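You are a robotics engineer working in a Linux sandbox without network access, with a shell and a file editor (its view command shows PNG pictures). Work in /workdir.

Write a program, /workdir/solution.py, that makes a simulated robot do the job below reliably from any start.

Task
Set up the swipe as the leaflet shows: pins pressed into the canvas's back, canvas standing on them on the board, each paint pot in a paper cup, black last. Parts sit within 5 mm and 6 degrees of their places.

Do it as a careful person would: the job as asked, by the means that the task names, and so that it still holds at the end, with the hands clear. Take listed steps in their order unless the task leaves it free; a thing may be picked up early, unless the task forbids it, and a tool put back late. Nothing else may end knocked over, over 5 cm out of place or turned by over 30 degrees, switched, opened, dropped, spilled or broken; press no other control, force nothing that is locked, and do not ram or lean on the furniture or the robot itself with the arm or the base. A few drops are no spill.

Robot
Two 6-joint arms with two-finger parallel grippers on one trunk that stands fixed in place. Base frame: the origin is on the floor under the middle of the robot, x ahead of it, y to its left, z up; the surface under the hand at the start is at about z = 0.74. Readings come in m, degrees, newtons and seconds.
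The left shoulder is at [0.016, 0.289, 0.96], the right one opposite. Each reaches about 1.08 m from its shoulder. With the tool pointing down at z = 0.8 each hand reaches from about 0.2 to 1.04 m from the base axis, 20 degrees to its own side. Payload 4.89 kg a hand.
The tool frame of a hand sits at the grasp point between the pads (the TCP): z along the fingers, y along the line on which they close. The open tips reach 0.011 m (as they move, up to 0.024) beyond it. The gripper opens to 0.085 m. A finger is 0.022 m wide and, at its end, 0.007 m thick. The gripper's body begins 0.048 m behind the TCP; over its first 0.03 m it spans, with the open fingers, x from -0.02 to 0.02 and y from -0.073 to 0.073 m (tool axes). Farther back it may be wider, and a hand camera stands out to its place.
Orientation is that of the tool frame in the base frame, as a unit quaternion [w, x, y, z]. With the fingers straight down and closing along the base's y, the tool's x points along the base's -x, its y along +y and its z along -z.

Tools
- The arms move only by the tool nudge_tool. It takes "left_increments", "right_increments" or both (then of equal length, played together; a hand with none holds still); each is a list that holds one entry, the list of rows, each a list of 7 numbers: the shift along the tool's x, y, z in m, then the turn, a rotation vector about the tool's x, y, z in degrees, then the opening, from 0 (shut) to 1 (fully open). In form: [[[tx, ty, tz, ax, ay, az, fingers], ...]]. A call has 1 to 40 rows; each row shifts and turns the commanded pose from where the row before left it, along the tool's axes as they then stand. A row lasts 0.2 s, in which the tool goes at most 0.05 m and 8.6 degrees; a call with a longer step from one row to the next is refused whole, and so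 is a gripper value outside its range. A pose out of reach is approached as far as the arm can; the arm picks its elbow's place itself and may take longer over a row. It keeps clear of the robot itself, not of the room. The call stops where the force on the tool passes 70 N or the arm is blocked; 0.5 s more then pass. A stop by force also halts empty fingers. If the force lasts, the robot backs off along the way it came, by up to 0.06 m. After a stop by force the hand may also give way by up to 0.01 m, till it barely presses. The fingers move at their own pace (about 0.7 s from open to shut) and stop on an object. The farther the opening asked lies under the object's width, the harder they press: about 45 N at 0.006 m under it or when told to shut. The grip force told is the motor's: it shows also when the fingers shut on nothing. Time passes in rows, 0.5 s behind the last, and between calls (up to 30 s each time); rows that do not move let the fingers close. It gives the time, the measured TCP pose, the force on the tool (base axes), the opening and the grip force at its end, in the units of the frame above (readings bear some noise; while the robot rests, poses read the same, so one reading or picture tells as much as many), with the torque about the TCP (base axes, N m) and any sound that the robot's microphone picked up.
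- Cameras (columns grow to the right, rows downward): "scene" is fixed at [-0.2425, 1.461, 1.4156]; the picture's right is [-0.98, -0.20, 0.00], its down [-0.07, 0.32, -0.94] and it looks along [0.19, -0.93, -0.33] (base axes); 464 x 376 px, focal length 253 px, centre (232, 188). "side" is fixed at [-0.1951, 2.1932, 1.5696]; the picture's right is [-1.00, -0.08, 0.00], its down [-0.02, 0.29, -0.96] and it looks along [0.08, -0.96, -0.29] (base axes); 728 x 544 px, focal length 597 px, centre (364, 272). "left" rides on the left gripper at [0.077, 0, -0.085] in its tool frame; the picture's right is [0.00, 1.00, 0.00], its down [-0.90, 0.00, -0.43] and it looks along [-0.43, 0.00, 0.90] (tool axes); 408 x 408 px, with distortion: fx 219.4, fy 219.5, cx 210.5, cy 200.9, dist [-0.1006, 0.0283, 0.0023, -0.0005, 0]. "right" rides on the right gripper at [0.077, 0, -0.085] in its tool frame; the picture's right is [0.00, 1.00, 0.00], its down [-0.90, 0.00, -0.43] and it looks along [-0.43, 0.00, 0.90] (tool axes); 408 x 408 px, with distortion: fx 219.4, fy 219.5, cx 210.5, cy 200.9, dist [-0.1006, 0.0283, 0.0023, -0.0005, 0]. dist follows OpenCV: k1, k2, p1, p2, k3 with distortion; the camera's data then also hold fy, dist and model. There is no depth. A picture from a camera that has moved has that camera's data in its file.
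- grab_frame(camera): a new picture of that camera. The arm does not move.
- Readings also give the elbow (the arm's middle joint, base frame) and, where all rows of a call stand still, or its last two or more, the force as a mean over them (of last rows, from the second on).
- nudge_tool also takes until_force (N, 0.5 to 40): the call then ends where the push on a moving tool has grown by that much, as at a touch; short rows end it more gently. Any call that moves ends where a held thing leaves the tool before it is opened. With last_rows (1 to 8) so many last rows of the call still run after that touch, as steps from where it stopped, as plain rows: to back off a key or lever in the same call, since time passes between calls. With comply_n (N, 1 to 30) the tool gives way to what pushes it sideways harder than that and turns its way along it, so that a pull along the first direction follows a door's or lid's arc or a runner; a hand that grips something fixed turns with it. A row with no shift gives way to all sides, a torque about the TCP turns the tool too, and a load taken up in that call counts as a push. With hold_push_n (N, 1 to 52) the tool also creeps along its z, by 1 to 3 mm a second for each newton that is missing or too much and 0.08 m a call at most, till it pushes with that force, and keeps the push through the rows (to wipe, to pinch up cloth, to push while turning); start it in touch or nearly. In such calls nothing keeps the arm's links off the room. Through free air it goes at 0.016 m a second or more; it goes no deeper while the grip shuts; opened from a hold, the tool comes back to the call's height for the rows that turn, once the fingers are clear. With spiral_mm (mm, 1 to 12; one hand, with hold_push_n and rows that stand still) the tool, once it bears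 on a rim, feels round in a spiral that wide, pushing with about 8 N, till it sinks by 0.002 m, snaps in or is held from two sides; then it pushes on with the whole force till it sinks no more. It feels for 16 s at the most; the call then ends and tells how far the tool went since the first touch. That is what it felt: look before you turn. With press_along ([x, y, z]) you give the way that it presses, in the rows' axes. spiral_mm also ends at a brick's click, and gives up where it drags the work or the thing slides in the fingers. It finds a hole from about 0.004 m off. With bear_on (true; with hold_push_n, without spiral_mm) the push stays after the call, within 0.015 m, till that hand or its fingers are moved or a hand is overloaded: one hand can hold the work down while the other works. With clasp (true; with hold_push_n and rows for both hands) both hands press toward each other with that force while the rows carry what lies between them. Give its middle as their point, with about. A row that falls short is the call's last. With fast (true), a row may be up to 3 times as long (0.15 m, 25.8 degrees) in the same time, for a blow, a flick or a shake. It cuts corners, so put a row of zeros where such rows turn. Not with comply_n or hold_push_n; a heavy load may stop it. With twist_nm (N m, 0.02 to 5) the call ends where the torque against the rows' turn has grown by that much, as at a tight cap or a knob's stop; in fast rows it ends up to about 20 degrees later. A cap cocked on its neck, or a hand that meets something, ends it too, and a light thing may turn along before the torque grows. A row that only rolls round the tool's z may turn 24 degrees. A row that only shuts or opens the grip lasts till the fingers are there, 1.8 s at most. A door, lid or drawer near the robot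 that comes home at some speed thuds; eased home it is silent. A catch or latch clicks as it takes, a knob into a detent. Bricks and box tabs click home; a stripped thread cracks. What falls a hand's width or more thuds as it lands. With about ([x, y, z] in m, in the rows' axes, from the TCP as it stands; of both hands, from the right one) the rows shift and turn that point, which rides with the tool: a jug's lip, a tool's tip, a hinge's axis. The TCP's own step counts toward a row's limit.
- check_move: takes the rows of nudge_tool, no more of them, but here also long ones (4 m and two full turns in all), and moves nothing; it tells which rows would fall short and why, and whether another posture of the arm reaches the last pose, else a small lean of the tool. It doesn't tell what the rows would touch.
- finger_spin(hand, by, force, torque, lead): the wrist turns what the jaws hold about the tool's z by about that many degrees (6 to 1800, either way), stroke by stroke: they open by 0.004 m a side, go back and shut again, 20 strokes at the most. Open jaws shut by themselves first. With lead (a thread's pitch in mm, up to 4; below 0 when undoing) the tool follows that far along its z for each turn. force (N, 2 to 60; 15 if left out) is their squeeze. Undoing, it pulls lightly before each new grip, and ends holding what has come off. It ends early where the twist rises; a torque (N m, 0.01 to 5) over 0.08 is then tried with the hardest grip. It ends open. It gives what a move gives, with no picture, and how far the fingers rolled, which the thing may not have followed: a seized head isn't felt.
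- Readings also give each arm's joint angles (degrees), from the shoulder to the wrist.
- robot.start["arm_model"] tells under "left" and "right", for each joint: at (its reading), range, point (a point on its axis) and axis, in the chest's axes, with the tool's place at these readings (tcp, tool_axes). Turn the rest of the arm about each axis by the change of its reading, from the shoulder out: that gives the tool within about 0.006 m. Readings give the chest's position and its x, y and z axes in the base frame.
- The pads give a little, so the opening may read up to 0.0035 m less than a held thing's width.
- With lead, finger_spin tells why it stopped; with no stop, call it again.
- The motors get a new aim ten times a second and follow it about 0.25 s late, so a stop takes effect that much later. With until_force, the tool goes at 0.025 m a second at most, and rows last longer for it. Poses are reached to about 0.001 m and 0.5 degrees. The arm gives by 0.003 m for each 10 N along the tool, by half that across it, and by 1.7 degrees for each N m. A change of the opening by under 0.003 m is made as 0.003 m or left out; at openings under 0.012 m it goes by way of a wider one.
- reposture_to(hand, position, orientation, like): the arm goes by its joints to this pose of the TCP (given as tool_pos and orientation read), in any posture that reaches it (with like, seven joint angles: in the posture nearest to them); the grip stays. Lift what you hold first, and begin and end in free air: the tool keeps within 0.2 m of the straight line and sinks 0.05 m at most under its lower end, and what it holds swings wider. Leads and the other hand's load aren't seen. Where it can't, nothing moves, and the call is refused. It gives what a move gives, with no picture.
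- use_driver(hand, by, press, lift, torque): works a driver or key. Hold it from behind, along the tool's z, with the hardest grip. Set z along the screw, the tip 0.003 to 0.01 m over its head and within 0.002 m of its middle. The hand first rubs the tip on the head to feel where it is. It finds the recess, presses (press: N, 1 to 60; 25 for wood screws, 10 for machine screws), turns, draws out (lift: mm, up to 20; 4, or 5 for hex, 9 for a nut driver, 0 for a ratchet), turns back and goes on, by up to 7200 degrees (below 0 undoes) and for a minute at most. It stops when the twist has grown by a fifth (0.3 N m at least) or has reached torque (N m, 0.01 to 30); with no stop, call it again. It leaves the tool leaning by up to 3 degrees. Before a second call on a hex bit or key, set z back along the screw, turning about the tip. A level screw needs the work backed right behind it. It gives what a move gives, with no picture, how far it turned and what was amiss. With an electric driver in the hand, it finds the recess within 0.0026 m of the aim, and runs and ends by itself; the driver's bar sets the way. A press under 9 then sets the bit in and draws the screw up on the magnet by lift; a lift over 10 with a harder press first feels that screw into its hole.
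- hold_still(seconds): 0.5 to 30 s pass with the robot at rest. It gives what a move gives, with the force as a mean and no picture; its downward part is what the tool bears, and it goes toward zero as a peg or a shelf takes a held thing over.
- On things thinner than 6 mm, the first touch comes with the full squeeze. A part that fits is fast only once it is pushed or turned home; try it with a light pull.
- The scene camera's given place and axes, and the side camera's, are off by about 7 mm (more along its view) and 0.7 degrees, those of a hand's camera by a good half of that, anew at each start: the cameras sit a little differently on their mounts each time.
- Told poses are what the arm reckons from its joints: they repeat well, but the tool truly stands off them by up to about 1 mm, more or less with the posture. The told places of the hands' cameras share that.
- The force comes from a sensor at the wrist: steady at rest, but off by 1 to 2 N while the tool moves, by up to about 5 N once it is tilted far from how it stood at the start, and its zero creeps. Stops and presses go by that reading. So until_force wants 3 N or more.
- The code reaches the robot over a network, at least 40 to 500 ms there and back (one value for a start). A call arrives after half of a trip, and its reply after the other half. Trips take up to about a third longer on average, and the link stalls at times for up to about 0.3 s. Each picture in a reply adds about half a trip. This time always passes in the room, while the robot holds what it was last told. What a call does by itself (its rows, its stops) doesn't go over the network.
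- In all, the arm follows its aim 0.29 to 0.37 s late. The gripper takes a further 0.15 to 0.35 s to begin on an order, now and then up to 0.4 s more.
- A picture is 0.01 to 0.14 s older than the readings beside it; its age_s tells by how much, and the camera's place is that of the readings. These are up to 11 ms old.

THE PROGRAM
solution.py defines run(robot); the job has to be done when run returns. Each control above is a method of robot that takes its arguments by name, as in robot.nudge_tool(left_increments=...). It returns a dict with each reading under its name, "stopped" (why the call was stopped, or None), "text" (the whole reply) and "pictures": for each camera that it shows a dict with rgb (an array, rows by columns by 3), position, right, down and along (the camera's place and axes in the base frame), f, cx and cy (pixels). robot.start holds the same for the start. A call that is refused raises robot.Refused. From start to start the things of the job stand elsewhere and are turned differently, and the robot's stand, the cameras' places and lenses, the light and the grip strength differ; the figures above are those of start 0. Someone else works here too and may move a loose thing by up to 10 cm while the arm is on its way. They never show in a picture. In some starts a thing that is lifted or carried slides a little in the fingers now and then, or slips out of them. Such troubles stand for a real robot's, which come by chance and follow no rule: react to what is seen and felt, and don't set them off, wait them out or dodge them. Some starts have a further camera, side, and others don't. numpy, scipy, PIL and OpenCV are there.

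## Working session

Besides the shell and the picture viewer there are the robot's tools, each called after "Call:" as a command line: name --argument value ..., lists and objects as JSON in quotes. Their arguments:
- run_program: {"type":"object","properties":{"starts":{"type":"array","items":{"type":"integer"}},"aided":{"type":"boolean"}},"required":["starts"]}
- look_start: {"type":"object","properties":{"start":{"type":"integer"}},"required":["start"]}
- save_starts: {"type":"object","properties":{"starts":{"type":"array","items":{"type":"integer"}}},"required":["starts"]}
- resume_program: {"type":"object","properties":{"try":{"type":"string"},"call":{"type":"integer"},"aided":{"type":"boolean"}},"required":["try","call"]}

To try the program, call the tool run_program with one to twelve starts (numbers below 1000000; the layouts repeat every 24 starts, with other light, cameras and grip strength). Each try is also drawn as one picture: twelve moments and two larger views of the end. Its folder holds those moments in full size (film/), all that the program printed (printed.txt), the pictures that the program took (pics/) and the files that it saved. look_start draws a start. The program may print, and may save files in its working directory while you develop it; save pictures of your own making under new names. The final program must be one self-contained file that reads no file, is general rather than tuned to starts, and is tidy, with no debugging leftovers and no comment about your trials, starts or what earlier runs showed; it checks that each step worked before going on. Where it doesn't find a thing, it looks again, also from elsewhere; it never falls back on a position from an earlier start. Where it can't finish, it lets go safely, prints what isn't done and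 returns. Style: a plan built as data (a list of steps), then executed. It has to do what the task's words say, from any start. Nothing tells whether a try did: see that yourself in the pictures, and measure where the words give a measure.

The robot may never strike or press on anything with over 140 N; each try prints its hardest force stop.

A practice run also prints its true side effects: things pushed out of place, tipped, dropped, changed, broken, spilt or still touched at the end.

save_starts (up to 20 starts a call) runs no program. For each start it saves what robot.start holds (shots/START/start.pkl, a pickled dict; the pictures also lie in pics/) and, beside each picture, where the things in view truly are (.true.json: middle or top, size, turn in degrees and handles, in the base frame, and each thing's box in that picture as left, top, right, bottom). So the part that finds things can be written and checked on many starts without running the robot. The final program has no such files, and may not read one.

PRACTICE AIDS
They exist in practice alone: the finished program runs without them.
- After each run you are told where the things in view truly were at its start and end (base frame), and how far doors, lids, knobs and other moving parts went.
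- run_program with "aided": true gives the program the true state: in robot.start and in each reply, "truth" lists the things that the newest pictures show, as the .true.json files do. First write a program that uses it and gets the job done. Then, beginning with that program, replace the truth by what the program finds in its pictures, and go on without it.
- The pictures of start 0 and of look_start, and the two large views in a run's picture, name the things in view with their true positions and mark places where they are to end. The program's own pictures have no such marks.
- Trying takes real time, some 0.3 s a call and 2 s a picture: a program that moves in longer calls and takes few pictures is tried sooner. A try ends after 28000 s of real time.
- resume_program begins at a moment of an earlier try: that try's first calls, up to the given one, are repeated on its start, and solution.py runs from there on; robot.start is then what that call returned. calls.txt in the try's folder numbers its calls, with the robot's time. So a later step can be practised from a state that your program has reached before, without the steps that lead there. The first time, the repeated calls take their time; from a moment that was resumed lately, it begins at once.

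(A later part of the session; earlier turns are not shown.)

```bash
cd /workdir && cat src/h_plan.py debug.py mode.py sumlog.sh seg.sh build.sh resume.sh; ls runs | tail -20
```

```text
# ---------------------------------------------------------------- the plan

@dataclass
class Step:
    """What is to be so, the actions that do it and then look at the result, and the test whether it is so."""
    name: str
    actions: list
    done: object
    tries: int = 8


def make_plan(job):
    scene = job.scene
    plan = [Step(f"{hand.side} camera tuned on the board", [partial(job.tune_camera, hand)], partial(job.tuned.count, hand), 3)
            for hand in (job.right, job.left)]
    plan += [Step(f"pin {n} pressed into the canvas", [job.press_pin, job.look_at_holes], lambda n=n: scene.holes.count("pin") >= n)
             for n in range(1, len(HOLES) + 1)]
    plan += [Step("canvas standing on the board", [job.stand_canvas, job.look_at_canvas], lambda: job.canvas_placed)]
    plan += [Step(f"cup {k + 1} in the rack", [partial(job.fill_well, "cup", k), partial(job.look_at_well, k)],
                  lambda k=k: scene.wells[k] in ("cup", "pot")) for k in range(len(WELLS))]
    plan += [Step(f"{colour} pot in its cup", [partial(job.fill_well, "pot", k), partial(job.look_at_well, k)],
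                  lambda k=k: scene.wells[k] == "pot") for k, colour in enumerate(LEAFLET_ORDER)]
    return plan + [Step("set-up looked over", [job.review], lambda: job.reviewed), Step("hands clear", [job.clear_hands], job.hands_clear)]


def run(robot):
    job = Job(robot)
    plan, tries = make_plan(job), Counter()
    while step := next((step for step in plan if not step.done()), None):
        if tries[step.name] == step.tries:
            print("Not done:", "; ".join(step.name for step in plan if not step.done()))
            return
        tries[step.name] += 1
        checkpoint(job, step)
        for action in step.actions:
            try:
                action()
            except Trouble as trouble:
                print(f"{step.name}: {trouble}")
                job.recover()
    print("The swipe is set up.")


import pickle, builtins, time as _time, os as _os, base64 as _b64
np.set_printoptions(precision=4,suppress=True,linewidth=200,legacy='1.25')
_log=open('log.txt','w',buffering=1)
def note(*a): builtins.print(*a,file=_log)
def print(*a):
    note(">>",*a)
    if a[0].startswith(("Not done","The swipe","out of")): builtins.print(a[0][:90])
_calls=[0]; _t0=_time.time(); RESUME=None; SKIP=None; DEADLINE=1e18
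_drop=[]
class _Counting:
    def __init__(self,robot): self._r=robot; self.start=robot.start; self.Refused=robot.Refused
    def __getattr__(self,name):
        f=getattr(self._r,name)
        def call(**k):
            _calls[0]+=1
            if _drop and name=='nudge_tool':
                rows=[v for n,v in k.items() if n.endswith('increments')][0][0]
                n=min(_drop.pop(),len(rows)-4); note('   DROP at row',n,'of',len(rows))
                rows[n:]=[r[:6]+[min(r[6]+0.2,1)] for r in rows[n:]]
            return f(**k)
        return call
class _Late(Exception): pass
def trace(h):
    if _time.time()>DEADLINE: raise _Late()
    p,R=h.measured(); L=h.reply
    extra=[l for l in L['text'].split('\n') if not l.startswith(('left','right','chest','time_s','truth','stopped')) and l.strip()]
    note(f"  . #{_calls[0]} {L['time_s']:.1f} {h.side[0]} {p} e{np.round((p-h.at)*1000,1)} F{h.force} g{h.gap} {h.squeeze} {(L['stopped'] or '')[:50]}",*[e[:150] for e in extra])
_n=[0]
def truth_note(view,thing,seen):
    ts=[t for t in (view.truth or []) if thing.kind in t['name'] and thing.colour in t['name']]
    if ts:
        ref=lambda x: x.at+x.axis*{'pin':0.022,'cup':0.0275,'pot':0.038}[x.kind]
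        t=min(ts,key=lambda t:np.linalg.norm(ref(thing)-t['centre']))
        note('   TRUTH',thing.kind,'prior-true',np.round((ref(thing)-t['centre'])@view.tool_axes*1000,1),'tilt',round(angle_between(thing.axis,-UP)),t.get('tilt'),
             *(['seen-true',np.round((ref(seen)-t['centre'])@view.tool_axes*1000,1),round(angle_between(seen.axis,-UP))] if seen else ['gone',t['centre']]))
def _saved_look(self):
    r=self.robot.grab_frame(camera=self.side); pic=r['pictures'][self.side]; _n[0]+=1
    v=View(pic,self.mount,self.gap,*self.measured())
    pickle.dump(dict(picture=pic,mount=self.mount.copy(),gap=v.gap,at=v.tool_at,axes=v.tool_axes,side=self.side,truth=r.get('truth')),open(f'v{_n[0]:03d}.pkl','wb'))
    note(f'  look v{_n[0]:03d} {self.side}')
    v.number=_n[0]; v.truth=r.get('truth')
    return v
Hand.look=_saved_look
def checkpoint(job,step):
    note(f'== STEP {step.name} #{_calls[0]} real {_time.time()-_t0:.0f} cpu {_time.process_time():.0f}')
    sc=dict(vars(job.scene)); sc['loose']=[vars(t) for t in sc['loose']]; sc['misses']=[]
    st=dict(calls=_calls[0],n=_n[0],scene=sc,tuned=[h.side for h in job.tuned],extra=dict(canvas_placed=job.canvas_placed,lost=job.lost,wary=job.wary),grip={h.side:g for h,g in job.canvas_grip.items()},
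            hands=[{k:({a:b for a,b in v.items() if a not in('pictures','truth','arm_model')} if k=='reply' else v) for k,v in vars(h).items() if k!='robot'} for h in job.hands])
    pickle.dump(st,open(f's{_calls[0]:03d}.pkl','wb'))
_init=Job.__init__
def _job_init(self,robot):
    robot=_Counting(robot)
    if RESUME:
        st=pickle.loads(_b64.b64decode(RESUME)); robot.start=st['hands'][0]['reply']
    _init(self,robot)
    note('cwd',_os.getcwd())
    if RESUME:
        _calls[0]=st['calls']; _n[0]=st['n']
        for h,d in zip(self.hands,st['hands']): vars(h).update(d)
        by={h.side:h for h in self.hands}
        vars(self.scene).update(st['scene']); self.scene.loose=[Thing(**t) for t in st['scene']['loose']]
        vars(self).update(st['extra']); self.tuned+=[by[s] for s in st['tuned']]; self.canvas_grip.update({by[s]:g for s,g in st['grip'].items()})
Job.__init__=_job_init
_plan=make_plan
def make_plan(job):
    plan=_plan(job)
    return [s for s in plan if not (SKIP and SKIP(job,s.name))]
_run=run
def run(robot):
    try: _run(robot)
    except _Late: print('out of real time')

_STARTS=[0.5488,0.5822,0.6467,0.5281,0.5869,0.6192,0.5441,0.5509,0.7038,0.5317,0.7072,0.556,0.6152,0.6411,0.6572,0.548,0.6126,0.5714,0.5331,0.5133,0.6522,0.5353,0.5335,0.522]
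def which(job):
    x=round(job.left.robot.start['left_tool_pos'][0],4)
    return _STARTS.index(x) if x in _STARTS else -1
DEADLINE=1798385020
def SKIP(job,name):
    w=which(job)
    return w in (17,18,21,22) and ('pin' in name or 'canvas' in name or 'looked' in name)
_rng=np.random.default_rng(5); _dropped=Counter()
_carry=Job.carry
def carry(self,at,axes):
    key=(self.held.kind,self.held.colour,self.scene.wells.count('cup')*(self.held.kind=='cup'))
    if which(self) in (17,18,21,22) and self.held.kind!='pin' and not _dropped[key] and apart(self.holder.at,at)>0.08:
        _dropped[key]+=1
        if _rng.random()<0.75: _drop.append(int(np.random.default_rng(_calls[0]).integers(3,13)))
    return _carry(self,at,axes)
Job.carry=carry
for s in "$@"; do echo "--- $s"; grep -E '^(>>|==)' runs/$s/log.txt | sed -E 's/ pressed into the canvas//; s/ in (the rack|its cup)//; s/ real.*//; s/== STEP //; s/the commanded pose.*//; s/Not done: (.{30}).*/Not done: \1/' | grep -v camera | awk '{ if ($1==">>") {sub(/^>> [^:]*: /,""); printf " [%s]", substr($0,1,75)} else printf "%s%s", (NR>1?" | ":""), $0} END {print ""}'; done
# usage: sh seg.sh run from to
awk -v a=$2 -v b=$3 '/^  \. #/{n=substr($2,2)+0} /^== STEP/{match($0,/#[0-9]+/); n=substr($0,RSTART+1,RLENGTH-1)+0} n>=a && n<=b' runs/$1/log.txt | sed -E 's/ +/ /g; s/\[ /[/g; s/ \]/]/g; s/stopped in row ([0-9]+) \([a-z]+ hand\):/@\1/; s/; the commanded pose.*//' | cut -c1-${4:-150}
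cd /workdir; cat src/*.py debug.py ${1:-/dev/null} > solution.py; python -c "import ast;ast.parse(open('solution.py').read())"
# usage: sh resume.sh runs/NNN_startK CALL [extra]
cd /workdir; f=$(printf "%s/s%03d.pkl" $1 $2); (echo "RESUME='$(base64 -w0 $f)'"; cat ${3:-/dev/null}) > /tmp/res.py; sh build.sh /tmp/res.py
019_start18
019_start19
019_start20
019_start8
020_start1
020_start10
020_start13
020_start14
020_start17
020_start18
020_start20
020_start21
020_start22
021_start16
021_start17
021_start18
021_start2
021_start20
021_start21
021_start22
```

```bash
cd /workdir && sed -n 296,348p src/g_steps.py; cat src/a_geometry.py src/b_arms.py
```

```text
                self.pick(thing, station[1])
                thing = self.lay_down(station[2])
            elif not self.make_room(thing, 0.11, scene.loose):
                scene.misses.append(Grasp(None, None, thing.middle, np.zeros((3, 3)), 0))
                raise Trouble(f"there is no way to take the {thing.kind}")
        raise Trouble(f"the {thing.kind} doesn't come to lie right")

    # ------------------------------------------------------------ pins

    def look_at_holes(self, hand=None):
        """Looks at the canvas that lies on its face till it is plain what its holes hold."""
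        scene = self.scene
        if scene.lying is None:
            return
        hand, found = hand or self.hand_near(scene.lying), False
        for distance, yaw, lean in ((0.32, -75, 0), (0.4, 0, 4), (0.4, 70, 0), (0.5, -50, 0)):
            view = self.overlook(hand, scene.lying, distance, yaw, lean)
            if scene.note_canvas_and_pins(view, scene.lying, 0.3)[1]:
                scene.note_block(view, scene.lying, 0.25)
                found = True
                note("   holes", scene.lying, scene.holes, [(pin.at[:2], round(pin.score, 2)) for pin in scene.loose])
                if "unknown" not in scene.holes:
                    return
        if not found:
            scene.lying = None
            raise Trouble("the canvas is no longer where it was")

    def press_pin(self):
        scene = self.scene
        self.search(self.left, self.take_in_left, lambda: scene.lying is not None and len(scene.stock("pin")) >= scene.holes.count("empty"))
        if scene.lying is None:
            raise Trouble("the canvas is not found")
        if "unknown" in scene.holes:
            return
        k = max((k for k, state in enumerate(scene.holes) if state == "empty"), key=lambda k: apart(scene.home("pin", k).at, SHOULDER))
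        self.fetch(scene.home("pin", k))
        hand, (at, axes) = self.holder, self.aim_pin(k)
        hand.arrive(at + UP * 0.003, axes)
        snapped = hand.press_in(26)
        depth, scene.holes[k] = at[2] - hand.at[2], "unknown"
        note("   pressed", snapped, (hand.at - at) * 1000, hand.reply["time_s"], hand.reply["stopped"])
        if not snapped and (depth < PIN_LENGTH - PIN_BODY or apart(hand.at, at) > 0.004):
            hand.shift(UP * (max(depth, 0) + 0.012), 0.005)
            raise Trouble("the pin doesn't go in")
        self.let_go()

    def aim_pin(self, k):
        """Gives the tool's pose in which the held pin's needle is at the mouth of a hole."""
        scene = self.scene
        for _ in range(4):
            goal = scene.home("pin", k)
            at, axes = self.placing(goal)
            view = self.carry(at + UP * (PIN_LENGTH - PIN_BODY + 0.012), axes)
"""Sets up a paint swipe: pins into the canvas, canvas onto the board, cups into the rack, pots into the cups."""
import copy
import itertools
from collections import Counter
from dataclasses import dataclass
from functools import partial

import cv2
import numpy as np
from scipy.ndimage import gaussian_filter, gaussian_filter1d
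from scipy.optimize import least_squares
from scipy.spatial.transform import Rotation

# ---------------------------------------------------------------- the kit (metres; heights are in the base frame)

TABLE = 0.74

CANVAS_HALF, CANVAS_THICK, CANVAS_BAR = np.array([0.1525, 0.051]), 0.022, 0.03
CANVAS_BOX, CANVAS_BACK = np.append(CANVAS_HALF, CANVAS_THICK / 2), TABLE + CANVAS_THICK
CORNERS = np.array([[-1, -1], [-1, 1], [1, -1], [1, 1]])
HOLES = CORNERS * [0.1385, 0.037]

# The board's frame lies amid its four spots; x runs along it and y points to the rack.
WELLS = np.array([[0.068 * k, 0.114] for k in range(-2, 3)])
SPOT_RADIUS, WELL_RADIUS = 0.012, 0.0237
SPOT_FLOOR, BOARD_TOP, WELL_EDGE, RACK_TOP, WELL_FLOOR = TABLE + np.array([0.0135, 0.016, 0.032, 0.034, 0.012])
LEAFLET_ORDER = ("green", "magenta", "teal", "violet", "black")

BLOCK_BOX, BLOCK_TOP = np.array([0.09, 0.024, 0.0105]), TABLE + 0.021

# Outlines as distances from the top and radii; a pin's needle goes on from its body to the full length.
OUTLINES = {
    "pin": np.array([[0, 9.2], [0.8, 9.8], [4, 9.8], [6.7, 6.3], [22.7, 7], [29.2, 12.6], [30.7, 12.6]]) / 1000,
    "cup": np.array([[0, 26.5], [1.3, 26.6], [2.6, 25.3], [55, 19.3]]) / 1000,
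    "pot": np.array([[0, 29], [8, 29], [9, 27], [76, 16.5]]) / 1000,
}
# The height of the middle and the slope of the axis of a thing that lies on its side.
LYING = {"pin": (0.0115, 5.0), "cup": (0.0228, -7.7), "pot": (0.0232, -10.4)}
PIN_BODY, PIN_LENGTH = 0.031, 0.044
CANVAS_FACE = SPOT_FLOOR + PIN_BODY + CANVAS_THICK

CUP_HIGH, CUP_WIDE, CUP_RIM = 0.055, 0.054, 0.0255
POT_HIGH, LID_DISC = 0.076, 0.0203

# The heights of the things' tops in their places, and how far they must be lifted to pass over the others.
SEATED = {"pin": CANVAS_BACK + PIN_BODY, "cup": WELL_FLOOR + CUP_HIGH, "pot": WELL_FLOOR + 0.005 + POT_HIGH}
RISES = {"pin": 0.05, "cup": 0.08, "pot": 0.08}

UP = np.array([0.0, 0.0, 1.0])
FINGERS_DOWN = np.diag([-1.0, 1.0, -1.0])


class Trouble(Exception):
    """Something didn't work out; the step is to be tried again."""


class Slip(Trouble):
    """A move ended because the fingers lost the feel of what they held."""


# ---------------------------------------------------------------- geometry

def unit(v):
    v = np.asarray(v, float)
    return v / np.linalg.norm(v, axis=-1, keepdims=True)


def rot(axis, deg):
    """Rotation matrices about the axis "x", "y" or "z"."""
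    i = "xyz".index(axis)
    j, k = (i + 1) % 3, (i + 2) % 3
    angle = np.radians(deg)
    matrix = np.zeros(np.shape(angle) + (3, 3))
    matrix[..., i, i] = 1
    matrix[..., j, j] = matrix[..., k, k] = np.cos(angle)
    matrix[..., k, j], matrix[..., j, k] = np.sin(angle), -np.sin(angle)
    return matrix


def turn_of(matrix):
    """Rotation vector of a matrix, in degrees."""
    return np.degrees(Rotation.from_matrix(matrix).as_rotvec())


def turn_by(vector):
    return Rotation.from_rotvec(np.radians(vector)).as_matrix()


def turn_onto(a, b):
    """The shortest rotation that takes one direction to another."""
    return turn_by(unit(np.cross(a, b) + [1e-12, 0, 0]) * angle_between(a, b))


def angle_between(a, b):
    return float(np.degrees(np.arctan2(np.linalg.norm(np.cross(a, b)), np.dot(a, b))))


def heading(deg, rise=0.0):
    return (rot("z", deg) @ rot("y", -rise))[..., 0]


def bearing(v):
    return float(np.degrees(np.arctan2(v[1], v[0])))


def wrap(deg, period=360):
    return (deg + period / 2) % period - period / 2


def at_height(xy, z):
    xy = np.asarray(xy, float)[..., :2]
    return np.concatenate([xy, np.full(xy.shape[:-1] + (1,), z)], -1)


def apart(a, b):
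    """Distance in the table's plane."""
    return np.linalg.norm(np.asarray(a)[..., :2] - np.asarray(b)[..., :2], axis=-1)


def placed(frame, local):
    """Points of a flat frame (x, y, yaw) in the base frame."""
    return np.asarray(local, float) @ rot("z", frame[2])[:2, :2].T + frame[:2]


def fit_frame(local, seen):
    """The flat frame that takes the local points nearest to the seen ones."""
    local, seen = np.asarray(local, float), np.asarray(seen, float)[:, :2]
    a, b = local - local.mean(0), seen - seen.mean(0)
    yaw = bearing([np.sum(a * b), np.sum(a[:, 0] * b[:, 1] - a[:, 1] * b[:, 0])])
    return np.array([*(seen.mean(0) - rot("z", yaw)[:2, :2] @ local.mean(0)), yaw])


def facing(yaw, lean=0.0):
    """Tool pointing down, leaned toward the bearing yaw; the camera rides on the side away from that bearing."""
    return rot("z", yaw) @ rot("y", -np.asarray(lean, float)) @ FINGERS_DOWN


def spokes(count):
    return heading(np.arange(count) * 360 / count)


def lattice(*axes):
    """All combinations of the given values, as rows."""
    return np.array(list(itertools.product(*axes)), float)


# ---------------------------------------------------------------- arms

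SHOULDER = np.array([0.06, 0.42, 0.96])
MIRROR = {"left": np.array([1.0, 1.0, 1.0]), "right": np.array([1.0, -1.0, 1.0])}
UPPER_ARM, FOREARM, WRIST_SIDE, WRIST_OUT, TOOL_LENGTH = 0.425, 0.392, 0.134, 0.1, 0.242
JOINT_RANGE = np.array([[-100, 100], [-40, 105], [10, 155], [0, 268], [25, 155], [-171, 171]])
FULL_GAP = 0.085
OVERHEAD = TABLE + 0.115
CAMERA_AT = np.array([0.0768, 0.0, -0.085])


def joints_for(side, at, axes):
    """Joint angles for tool poses, with the elbow up; not a number where a pose is out of reach."""
    flip = MIRROR[side]
    axes = axes * flip * flip[:, None]
    wrist = at * flip - TOOL_LENGTH * axes[..., 2] - SHOULDER
    radius = np.hypot(wrist[..., 0], wrist[..., 1])
    with np.errstate(invalid="ignore"):
        pan = np.arctan2(wrist[..., 1], wrist[..., 0]) + np.arcsin(WRIST_SIDE / radius)
        local = rot("z", -np.degrees(pan)) @ axes @ FINGERS_DOWN
        pitch = np.arctan2(local[..., 0, 2], local[..., 2, 2])
        out = np.sqrt(radius ** 2 - WRIST_SIDE ** 2) - WRIST_OUT * np.cos(pitch)
        up = wrist[..., 2] + WRIST_OUT * np.sin(pitch)
        elbow = np.arccos((out ** 2 + up ** 2 - UPPER_ARM ** 2 - FOREARM ** 2) / (2 * UPPER_ARM * FOREARM))
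    lift = np.arctan2(out, up) - np.arctan2(FOREARM * np.sin(elbow), UPPER_ARM + FOREARM * np.cos(elbow))
    swing = np.arccos(np.clip(local[..., 1, 2], -1, 1))
    roll = np.arctan2(local[..., 1, 0], local[..., 1, 1])
    return np.degrees(np.stack([-pan, lift, elbow, lift + elbow - pitch, swing, roll], -1))


def axes_for(side, joints):
    """The tool's axes at these joint angles."""
    pan, lift, elbow, bend, swing, roll = np.moveaxis(joints, -1, 0)
    axes = rot("z", -pan) @ rot("y", lift + elbow - bend) @ rot("x", swing - 90) @ rot("z", roll) @ FINGERS_DOWN
    return axes * MIRROR[side] * MIRROR[side][:, None]


def ease(side, at, axes):
    """Degrees that the joint nearest to its limit has left at tool poses; negative where the arm can't take them."""
    joints = joints_for(side, at, axes)
    room = np.minimum(joints - JOINT_RANGE[:, 0], JOINT_RANGE[:, 1] - joints).min(-1)
    folded = 275 - joints[..., 3] - np.maximum(np.abs(joints[..., 4] - 90) - 25, 0)
    return np.nan_to_num(np.minimum(room, folded), nan=-99.0)


def tip_reach(gap):
    """How far the fingertips stand beyond the TCP."""
    return np.sqrt(0.0575 ** 2 - (gap / 2 - 0.0055) ** 2) - 0.0336


def hand_points(gap):
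    """Points on the skin of the fingers, the gripper and the camera, in the tool's frame."""
    inner, tip = gap / 2, tip_reach(gap)
    finger = [lattice([-0.011, -0.0055, 0, 0.0055, 0.011], [inner, inner + 0.008], tip - np.array([0, 0.008, 0.016])),
              lattice([-0.0135, 0, 0.0135], [inner + 0.013], [tip - 0.022]),
              lattice([-0.0135, 0, 0.0135], [inner + 0.022], [tip - 0.034]),
              lattice([-0.02, 0, 0.02], [inner + 0.013, inner + 0.031], [tip - 0.047]),
              lattice([-0.02, 0.02], [0.03, 0.05, 0.07], [-0.06, -0.085])]
    body = [at_height(0.045 * spokes(12), z) for z in (-0.068, -0.11, -0.15)]
    wrist = [at_height(0.06 * spokes(12), z) for z in (-0.19, -0.24, -0.29)]
    camera = CAMERA_AT + lattice(*[[-0.02, 0, 0.02]] * 3)
    return np.vstack([*finger, np.vstack(finger) * [1, -1, 1], *body, *wrist, camera])


class Hand:
    """One arm, with the pose that it was last told, what it carries and what is known of its camera's mount."""

    def __init__(self, robot, side):
        self.robot, self.side, self.reply = robot, side, robot.start
        self.at, self.axes = self.measured()
        self.opening = min(self.gap, FULL_GAP)
        self.load = np.zeros((0, 3))
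        self.mount = np.zeros(6)

    def measured(self):
        w, x, y, z = self.reply[self.side + "_orientation"]
        return np.array(self.reply[self.side + "_tool_pos"], float), Rotation.from_quat([x, y, z, w]).as_matrix()

    @property
    def gap(self):
        return float(self.reply[self.side + "_finger_gap"])

    @property
    def squeeze(self):
        return float(self.reply[self.side + "_gripper_force"])

    @property
    def force(self):
        return np.array(self.reply[self.side + "_contact_force"], float)

    def play(self, poses, pace=0.04, still=2, **options):
        """Goes straight from pose to pose (None pauses); tells why the move was stopped, if it was."""
        rest = [0.0] * 6 + [float(np.clip(self.opening / FULL_GAP, 0, 1))]
        rows, at, axes = [], self.at, self.axes
        for pose in poses:
            if pose is None:
                rows.append((rest, at, axes))
                continue
            shift, turn = pose[0] - at, turn_of(axes.T @ pose[1])
            count = int(max(np.linalg.norm(shift) / pace, np.linalg.norm(turn) / 8)) + 1
            for _ in range(count):
                row = [*map(float, axes.T @ shift / count), *map(float, turn / count), rest[6]]
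                at, axes = at + shift / count, axes @ turn_by(turn / count)
                rows.append((row, at, axes))
        rows += [(rest, at, axes)] * still
        for first in range(0, len(rows), 40):
            part = rows[first:first + 40]
            self.reply = self.robot.nudge_tool(**{self.side + "_increments": [[row for row, _, _ in part]]}, **options)
            self.at, self.axes = part[-1][1:]
            trace(self)
            if self.reply["stopped"] or np.linalg.norm(self.measured()[0] - self.at) > 0.02:
                self.at, self.axes = self.measured()
                return self.reply["stopped"] or "fell short"
        return None

    def go(self, at, axes=None, pace=0.04):
        self.follow([(np.asarray(at, float), self.axes if axes is None else axes)], pace)

    def follow(self, poses, pace=0.04):
        stopped = self.play(poses, pace)
        if stopped:
            raise (Slip if "left the tool" in stopped else Trouble)(f"the {self.side} arm didn't get through: {stopped}")

    def shift(self, by, pace=0.04):
        self.go(self.at + by, pace=pace)

    def arrive(self, at, axes, within=0.0006):
        """Goes to a near pose, making up for how far the arm stands off what it is told."""
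        for _ in range(3):
            now, turned = self.measured()
            if np.linalg.norm(at - now) < within and np.linalg.norm(turn_of(axes @ turned.T)) < 0.6:
                break
            self.go(self.at + at - now, axes @ turned.T @ self.axes, 0.01)

    def feel(self, by, force, pace=0.005):
        """Goes on till the push has grown by a force; tells whether it met something."""
        return self.play([(self.at + by, self.axes)], pace, until_force=force) is not None

    def fingers(self, gap):
        """Opens or shuts the fingers, going on where a soft thing has made them halt."""
        self.opening = gap
        if self.play([], still=1) and abs(self.gap - gap) > 0.002:
            self.play([], still=1)

    def press_in(self, force):
        """Feels round below for a hole and presses into it; tells whether something snapped home."""
        self.play([], still=3, hold_push_n=force, spiral_mm=5, press_along=[*map(float, -UP @ self.axes)])
        self.at, self.axes = self.measured()
        return "snap" in self.reply["text"]

    def travel(self, at, axes, floor, upright=False):
        """Goes up till hand and load are above the floor's height, across, and down to a pose."""
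        start, goal = joints_for(self.side, self.at, self.axes), joints_for(self.side, at, axes)
        if np.isnan(goal).any():
            raise Trouble(f"the {self.side} arm can't reach {np.round(at, 3)}")
        if np.isnan(start).any():
            start = np.delete(self.reply[self.side + "_joint angles"], 2)
        count = int(max(np.abs(goal - start).max() / 6, np.linalg.norm(at - self.at) / 0.035)) + 1
        shares = np.linspace(0, 1, count + 1)
        turns = axes_for(self.side, start + shares[:, None] * (goal - start))
        places = self.at + shares[:, None] * (at - self.at)
        if upright:
            spins = turns @ self.axes.T
            yaws = np.degrees(np.arctan2(spins[:, 1, 0] - spins[:, 0, 1], spins[:, 0, 0] + spins[:, 1, 1]))
            level = rot("z", yaws) @ self.axes
            if (ease(self.side, places, level) > 0).all():
                turns = level
        lowest = (turns[:, 2] @ np.vstack([hand_points(self.opening), self.load]).T).min(1)
        places[:, 2] = np.maximum(places[:, 2], floor - lowest)
        for _ in range(15):
            short = np.nan_to_num(joints_for(self.side, places, turns)[:, 2]) < JOINT_RANGE[2, 0]
            places[short, :2] += 0.004 * unit((SHOULDER * MIRROR[self.side] - places[short])[:, :2])
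        poses = list(zip(places, turns))
        rise = [None] * 2 * int(places[0, 2] > self.at[2] + 0.005)
        sink = [None] * 2 * int(places[-1, 2] > at[2] + 0.005)
        self.follow(poses[:1] + rise + poses[1:] + sink + [(at, axes)])

    def look(self):
        picture = self.robot.grab_frame(camera=self.side)["pictures"][self.side]
        return View(picture, self.mount, self.gap, *self.measured())

    def peer(self, target, distance, yaw=0.0, lean=0.0):
        """Takes a picture of a point from about the given side, leaning the hand outward as far as its reach needs."""
        outward = rot("z", bearing(target - SHOULDER * MIRROR[self.side]))
        axes = outward @ rot("y", -np.arange(0.0, 60, 4)) @ outward.T @ facing(yaw, lean)
        places = target - axes @ (CAMERA_AT + distance * heading(180, 80))
        fits = np.flatnonzero(ease(self.side, places, axes) > 10)
        if not len(fits):
            raise Trouble(f"the {self.side} camera can't be brought to {np.round(target, 2)}")
        self.travel(places[fits[0]], axes[fits[0]], OVERHEAD)
        return self.look()
```

```bash
cd /workdir && sh sumlog.sh 021_start2 021_start16 021_start17 021_start18 021_start20 021_start21 021_start22
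```

```text
--- 021_start2
pin 1 #20 | pin 2 #39 [the pin has slipped out] | pin 2 #50 [the pin has slipped out] | pin 2 #63 | pin 3 #91 | pin 4 #122 | canvas standing on the board #153 | cup 1 #182 | cup 2 #204 | cup 3 #219 | cup 4 #234 | cup 5 #249 | green pot #267 | magenta pot #281 | teal pot #296 | violet pot #312 | black pot #327 | set-up looked over #347 | hands clear #352 [>> The swipe is set up.]
--- 021_start16
pin 1 #20 | pin 2 #38 | pin 3 #52 | pin 4 #79 | canvas standing on the board #110 | cup 1 #141 [the cup has slipped out] | cup 1 #154 | cup 2 #176 [the cup has slipped out] | cup 2 #186 [the cup has slipped out] | cup 2 #198 [it can't be seen what the well holds] | cup 2 #225 [it can't be seen what the well holds] | cup 2 #231 [it can't be seen what the well holds] | cup 2 #237 [it can't be seen what the well holds] | cup 2 #243 [it can't be seen what the well holds] | cup 2 #249 [it can't be seen what the well holds] [cup 2; cup 3 in the rack; cup ]
--- 021_start17
cup 1 #20 | cup 2 #38 [it can't be seen what the well holds] | cup 2 #67 [it can't be seen what the well holds] | cup 2 #73 [it can't be seen what the well holds] | cup 2 #79 [it can't be seen what the well holds] | cup 2 #85 [it can't be seen what the well holds] | cup 2 #91 [it can't be seen what the well holds] | cup 2 #97 [it can't be seen what the well holds] | cup 2 #103 [it can't be seen what the well holds] [cup 2; cup 3 in the rack; cup ]
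--- 021_start18
cup 1 #20 [the cup has slipped out] | cup 1 #36 | cup 2 #52 | cup 3 #68 [the cup has slipped out] | cup 3 #79 [the cup is no longer where it was] | cup 3 #92 [it can't be seen what the well holds] | cup 3 #115 [it can't be seen what the well holds] | cup 3 #121 [it can't be seen what the well holds] | cup 3 #127 [it can't be seen what the well holds] | cup 3 #133 [it can't be seen what the well holds] | cup 3 #139 [it can't be seen what the well holds] [cup 3; cup 4 in the rack; cup ]
--- 021_start20
pin 1 #20 [the fingers met something on their way to the pin] | pin 1 #33 | pin 2 #47 | pin 3 #76 | pin 4 #105 [there is no way to take the pin] | pin 4 #109 [there is no way to take the pin] | pin 4 #113 [there is no way to take the pin] | pin 4 #117 [there is no way to take the pin] | pin 4 #121 [there is no way to take the pin] | pin 4 #125 [there is no way to take the pin] | pin 4 #129 [there is no way to take the pin] | pin 4 #133 [there is no way to take the pin] [pin 4; canvas standing on the ]
--- 021_start21
cup 1 #20 | cup 2 #41 [the cup has slipped out] | cup 2 #53 [it can't be seen what the well holds] | cup 2 #84 [it can't be seen what the well holds] | cup 2 #90 [it can't be seen what the well holds] | cup 2 #96 [it can't be seen what the well holds] | cup 2 #102 [it can't be seen what the well holds] | cup 2 #108 [it can't be seen what the well holds] | cup 2 #114 [it can't be seen what the well holds] [cup 2; cup 3 in the rack; cup ]
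--- 021_start22
cup 1 #20 | cup 2 #38 | cup 3 #54 [the cup has slipped out] | cup 3 #65 | cup 4 #88 [the cup has slipped out] | cup 4 #98 | cup 5 #116 [the cup has slipped out] | cup 5 #127 | green pot #142 [the pot has slipped out] | green pot #152 | magenta pot #172 [the pot has slipped out] | magenta pot #183 [there is no room to put the pot down] | magenta pot #207 [the pot is no longer where it was] | magenta pot #214 [the fingers met something on their way to the pot] | magenta pot #223 | teal pot #242 [the pot has slipped out] | teal pot #254 | violet pot #271 [the pot has slipped out] | violet pot #282 | black pot #301 | hands clear #316 [>> The swipe is set up.]
```

```bash
cd /workdir && sh seg.sh 021_start17 38 70 170; echo; sh seg.sh 021_start16 198 228 170
```

```text
== STEP cup 2 in the rack #38 real 170 cpu 9
 . #39 106.1 r [0.6587 -0.1725 0.9284] e[0.2 -0.1 1.] F[0.3 0.3 -0.1] g0.0851 0.0 
 look v015 right
 plan cup [0.6432 -0.1726 0.795] [-0. -0. -1.] 0.85
 ('right', 0.07, 2.1, 25) None
 . #41 109.8 r [0.6424 -0.1726 0.8395] e[0. -0. 1.] F[0.8 0. -0.6] g0.0703 0.0 
 look v016 right
 hover cup [-0.0433 0.4363 0.] 7.016709298534876e-15 1.0
 . #43 111.5 r [0.6422 -0.1717 0.8385] e[-0.1 0.4 0.9] F[1. 0. -0.9] g0.0703 0.2 
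 . #44 114.5 r [0.6423 -0.1715 0.7989] e[-0. 0.6 1.3] F[0.7 -0.1 -0.3] g0.0703 0.1 
 . #45 116.0 r [0.6425 -0.1712 0.7989] e[0.2 0.9 1.3] F[0.8 0.9 1.7] g0.0483 1.9 
 . #46 123.1 r [0.8668 0.1278 0.8917] e[1.2 -0.9 0.8] F[-0.3 -0.6 0.] g0.0479 1.9 
 look v017 right
 tight [0.2031 0.117 0.2811] 0.62 1.9
 loose [-0.8254 0.3055 6.3379] [-0.1187 -23.4062 -0.016] 0.77
 TRUTH cup prior-true [0.5 -0.7 -0.1] tilt 0 0 seen-true [-9.3 -0.3 -0.4] 23
 board marks [0, 1, 4] [0.7513 0.0597 -89.6599]
 . #48 126.5 r [0.8648 0.1226 0.8964] e[1.1 -0.8 0.7] F[0.7 -1.4 0.3] g0.0479 2.1 
 look v018 right
 tight [-0.2133 0.1176 -0.2359] 0.54 2.1
 loose [-2.3693 0.3043 0.0225] [-0.1054 -6.6985 -0.0849] 0.92
 TRUTH cup prior-true [-9.8 -0.7 -0.8] tilt 0 23 seen-true [-14.1 -0.4 -3.3] 7
 board marks [4] [0.7513 0.0597 -89.6599]
 . #50 132.9 r [0.7793 0.0482 1.0464] e[1.2 -0.5 0.6] F[-0.1 0.4 -0.6] g0.0479 2.1 
 look v019 right
 board marks [0, 1, 2, 3, 4, 5, 6, 7, 8] [0.7514 0.06 -89.6901]
 . #52 138.7 r [0.8647 0.1235 0.8972] e[1. -0.5 0.2] F[0.6 -1.2 0.7] g0.0479 1.4 
 look v020 right
 tight [-0.0558 0.0868 0.2122] 0.85 1.4
 TRUTH cup prior-true [-13.3 -0.3 -2.7] tilt 0 30 seen-true [-13.4 -0.2 -2.5] 0
 board marks [] [0.7514 0.06 -89.6901]
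 . #54 140.5 r [0.8638 0.1244 0.8821] e[1.3 -0.1 0.2] F[0.7 -1.7 0.9] g0.0479 1.9 
 . #55 144.3 r [0.8633 0.1234 0.824] e[0.8 -1.1 9.1] F[0.8 -1.6 0.3] g0.0479 1.3 @15 the force on the t
 down [-0.2231 -0.5267 6.8617]
 . #56 147.1 r [0.8634 0.1242 0.8973] e[-0.1 0.3 0.2] F[0.9 -1.5 0.2] g0.0479 1.7 
 look v021 right
 tight [-0.4113 -0.0592 -0.9345] 0.46 1.7
 loose [-1.2084 0.0674 -2.8437] [0.0076 -1.2403 0.0218] 0.77
 TRUTH cup prior-true [-19.5 -0.1 4.1] tilt 0 37 seen-true [-21.1 0. 0.8] 1
 board marks [] [0.7514 0.06 -89.6901]
 . #58 149.2 r [0.8647 0.1266 0.8815] e[0.2 0.3 0.2] F[0.7 -1.5 1.] g0.0479 2.1 
 . #59 153.1 r [0.8643 0.126 0.8149] e[-0.2 -0.3 0.6] F[0.5 -2. 2.4] g0.0479 1.8 
 down [-0.1606 -0.5841 -1.5583]
 . #60 154.5 r [0.8643 0.1261 0.8147] e[-0.2 -0.2 0.4] F[0.9 -1.1 0.7] g0.064 0.1 
 . #61 156.6 r [0.864 0.1263 0.8543] e[-0.5 -0. 0.] F[1. -1.3 0.4] g0.064 0.0 
 . #62 162.6 r [0.8354 0.1123 0.9494] e[-0.5 0.3 0.2] F[-0.2 0.4 -0.3] g0.0847 0.1 
 look v022 right
 rack {4: 'empty', 3: 'empty', 2: 'empty', 0: 'cup'}
 board marks [1, 3, 4, 6, 7, 8] [0.7514 0.0599 -89.6798]
 . #64 166.4 r [0.8367 0.1079 0.9493] e[-0.9 -0.4 0.2] F[-0.2 0. -0.2] g0.0847 0.1 
 look v023 right
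 rack {2: 'empty', 3: 'empty', 0: 'cup'}
 board marks [0, 1, 4, 6, 7] [0.7515 0.0598 -89.6902]
 . #66 172.0 r [0.8254 0.1071 0.9468] e[-0.2 -0.2 -0.3] F[-0.5 0.4 0.] g0.0847 0.0 
 look v024 right
 rack {3: 'empty', 2: 'empty', 0: 'cup'}
 board marks [1, 2, 3, 4, 6, 7] [0.7515 0.06 -89.6658]
>> cup 2 in the rack: it can't be seen what the well holds
== STEP cup 2 in the rack #67 real 317 cpu 12
 . #68 175.8 r [0.8357 0.1118 0.9489] e[-0.2 -0.3 -0.3] F[-0.5 -0.1 -0.1] g0.0847 0.0 
 look v025 right
 rack {4: 'empty', 3: 'empty', 2: 'empty', 0: 'cup'}
 board marks [1, 3, 4, 6, 7, 8] [0.7515 0.06 -89.6606]
 . #70 179.8 r [0.8372 0.1084 0.9491] e[-0.5 -0. -0.] F[0. -0.1 -0.4] g0.0847 0.1 
 look v026 right
 rack {2: 'empty', 3: 'empty', 0: 'cup'}
 board marks [0, 1, 4, 6, 7] [0.7515 0.0599 -89.6719]

== STEP cup 2 in the rack #198 real 1103 cpu 28
 . #199 536.0 r [0.7641 -0.3414 0.9909] e[-0.2 0.2 0.4] F[0.1 0.2 0.1] g0.0851 0.0 
 look v058 right
 . #201 539.8 r [0.7201 -0.3243 0.9276] e[-0.4 -0.2 0.2] F[-0.2 -0.4 0.5] g0.0851 0.2 
 look v059 right
 plan cup [0.7043 -0.3242 0.795] [-0. -0. -1.] 0.74
 ('right', 0.07, 2.5, 30) None
 . #203 547.0 r [0.7047 -0.3252 0.8389] e[-0.1 -0.1 0.3] F[0.3 0.2 0.9] g0.0704 0.0 
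 look v060 right
 hover cup [0.1309 0.3842 0.] 7.016709298534876e-15 0.96
 . #205 550.4 r [0.7045 -0.3252 0.7991] e[-0.3 -0.1 0.5] F[0.5 0.1 0.7] g0.0704 0.1 
 . #206 551.8 r [0.7042 -0.3252 0.7997] e[-0.6 -0.1 1.1] F[-0.2 0.2 2.1] g0.0491 2.5 
 . #207 554.4 r [0.7263 -0.2841 0.8964] e[-145.9 -279.8 0.9] F[0. 0.2 -0.2] g0.0491 0.8 @10 the held thing lef
 look v061 right
 tight [-0.2585 -0.0082 -0.733] 0.61 0.8
 loose [-6.8381 1.2986 6.1] [0.013 -18.0411 0.1121] 0.93
 TRUTH cup prior-true [0.9 -1.9 0.1] tilt 16 13 seen-true [-12.6 -0.6 0.7] 29
 . #209 563.7 r [0.9056 0.0599 0.9049] e[0. 0.2 -0.4] F[-1.4 -0.7 -0.6] g0.0488 1.1 
 . #210 565.9 r [0.9149 0.079 0.8918] e[-0.4 0.8 0.1] F[-0.7 -0.2 -0.2] g0.0488 1.5 
 look v062 right
 tight [-0.0728 0.0023 -0.2249] 0.57 1.5
 loose [-3.3547 -0.0037 4.3784] [0.0174 0.0182 0.0194] 0.71
 TRUTH cup prior-true [-12.8 -0.6 0.4] tilt 18 2 seen-true [-12.9 -0.7 0.1] 18
 board marks [4] [0.8001 0.0095 -89.878]
 . #212 572.7 r [0.8258 0. 1.0458] e[-0.4 0.4 0.1] F[-0.2 0. -0.5] g0.0488 1.5 
 look v063 right
 board marks [4, 5, 6, 7, 8] [0.8001 0.0095 -89.89]
 . #214 578.7 r [0.9133 0.0779 0.9006] e[-0.2 0.2 -0.3] F[-1.5 -0.5 -1.] g0.0488 1.4 
 look v064 right
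 tight [-0.1052 -0.21 -0.1069] 0.92 1.4
 TRUTH cup prior-true [-13.3 -1. -0.2] tilt 0 20 seen-true [-13.5 -1.2 -0.3] 0
 board marks [4] [0.8001 0.0095 -89.89]
 . #216 580.7 r [0.9138 0.0779 0.8864] e[-0.2 0.4 0.2] F[-1.2 -0.4 -0.8] g0.0488 1.4 
 . #217 584.4 r [0.9138 0.077 0.8224] e[-0.2 -0.5 3.2] F[-1.2 -0.3 -0.9] g0.0488 1.6 @15 the force on the t
 down [0.0409 -0.7412 1.5189]
 . #218 585.9 r [0.9137 0.077 0.8235] e[-0.1 0. 1.1] F[-1.3 -0.3 -1.1] g0.0635 0.0 
 . #219 587.9 r [0.9138 0.0769 0.8632] e[0. -0.1 0.8] F[-1.3 -0.1 -1.4] g0.0635 0.0 
 . #220 593.7 r [0.8708 0.056 0.9467] e[-0.4 0.4 0.4] F[-0.7 -0.4 -0.5] g0.0851 0.1 
 look v065 right
 rack {4: 'empty', 3: 'empty', 2: 'empty', 0: 'cup'}
 board marks [4, 6, 7, 8] [0.8002 0.0094 -89.8683]
 . #222 597.8 r [0.8723 0.0522 0.9469] e[-0.7 0.4 0.6] F[-0.8 -0.4 -0.2] g0.0851 0.1 
 look v066 right
 rack {2: 'empty', 3: 'empty', 0: 'cup'}
 board marks [4, 6, 7] [0.8003 0.0093 -89.8626]
 . #224 603.6 r [0.8605 0.0521 0.9442] e[-0.1 0.2 0.8] F[-0.5 -0.5 -0.2] g0.0851 0.1 
 look v067 right
 rack {2: 'empty', 3: 'empty', 0: 'cup'}
 board marks [4, 6, 7] [0.8003 0.0094 -89.8406]
>> cup 2 in the rack: it can't be seen what the well holds
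== STEP cup 2 in the rack #225 real 1215 cpu 32
 . #226 607.6 r [0.8718 0.0553 0.9469] e[0.4 -0.3 0.6] F[-0.8 -0.1 -0.5] g0.0851 0.0 
 look v068 right
 rack {4: 'empty', 3: 'empty', 2: 'empty', 0: 'cup'}
 board marks [4, 6, 7, 8] [0.8004 0.0093 -89.8313]
 . #228 611.7 r [0.873 0.0513 0.9472] e[-0.1 -0.6 0.9] F[-0.9 -0.3 -0.6] g0.0851 0.0 
 look v069 right
 rack {2: 'empty', 3: 'empty', 0: 'cup'}
 board marks [4, 6, 7] [0.8004 0.0093 -89.8459]
```

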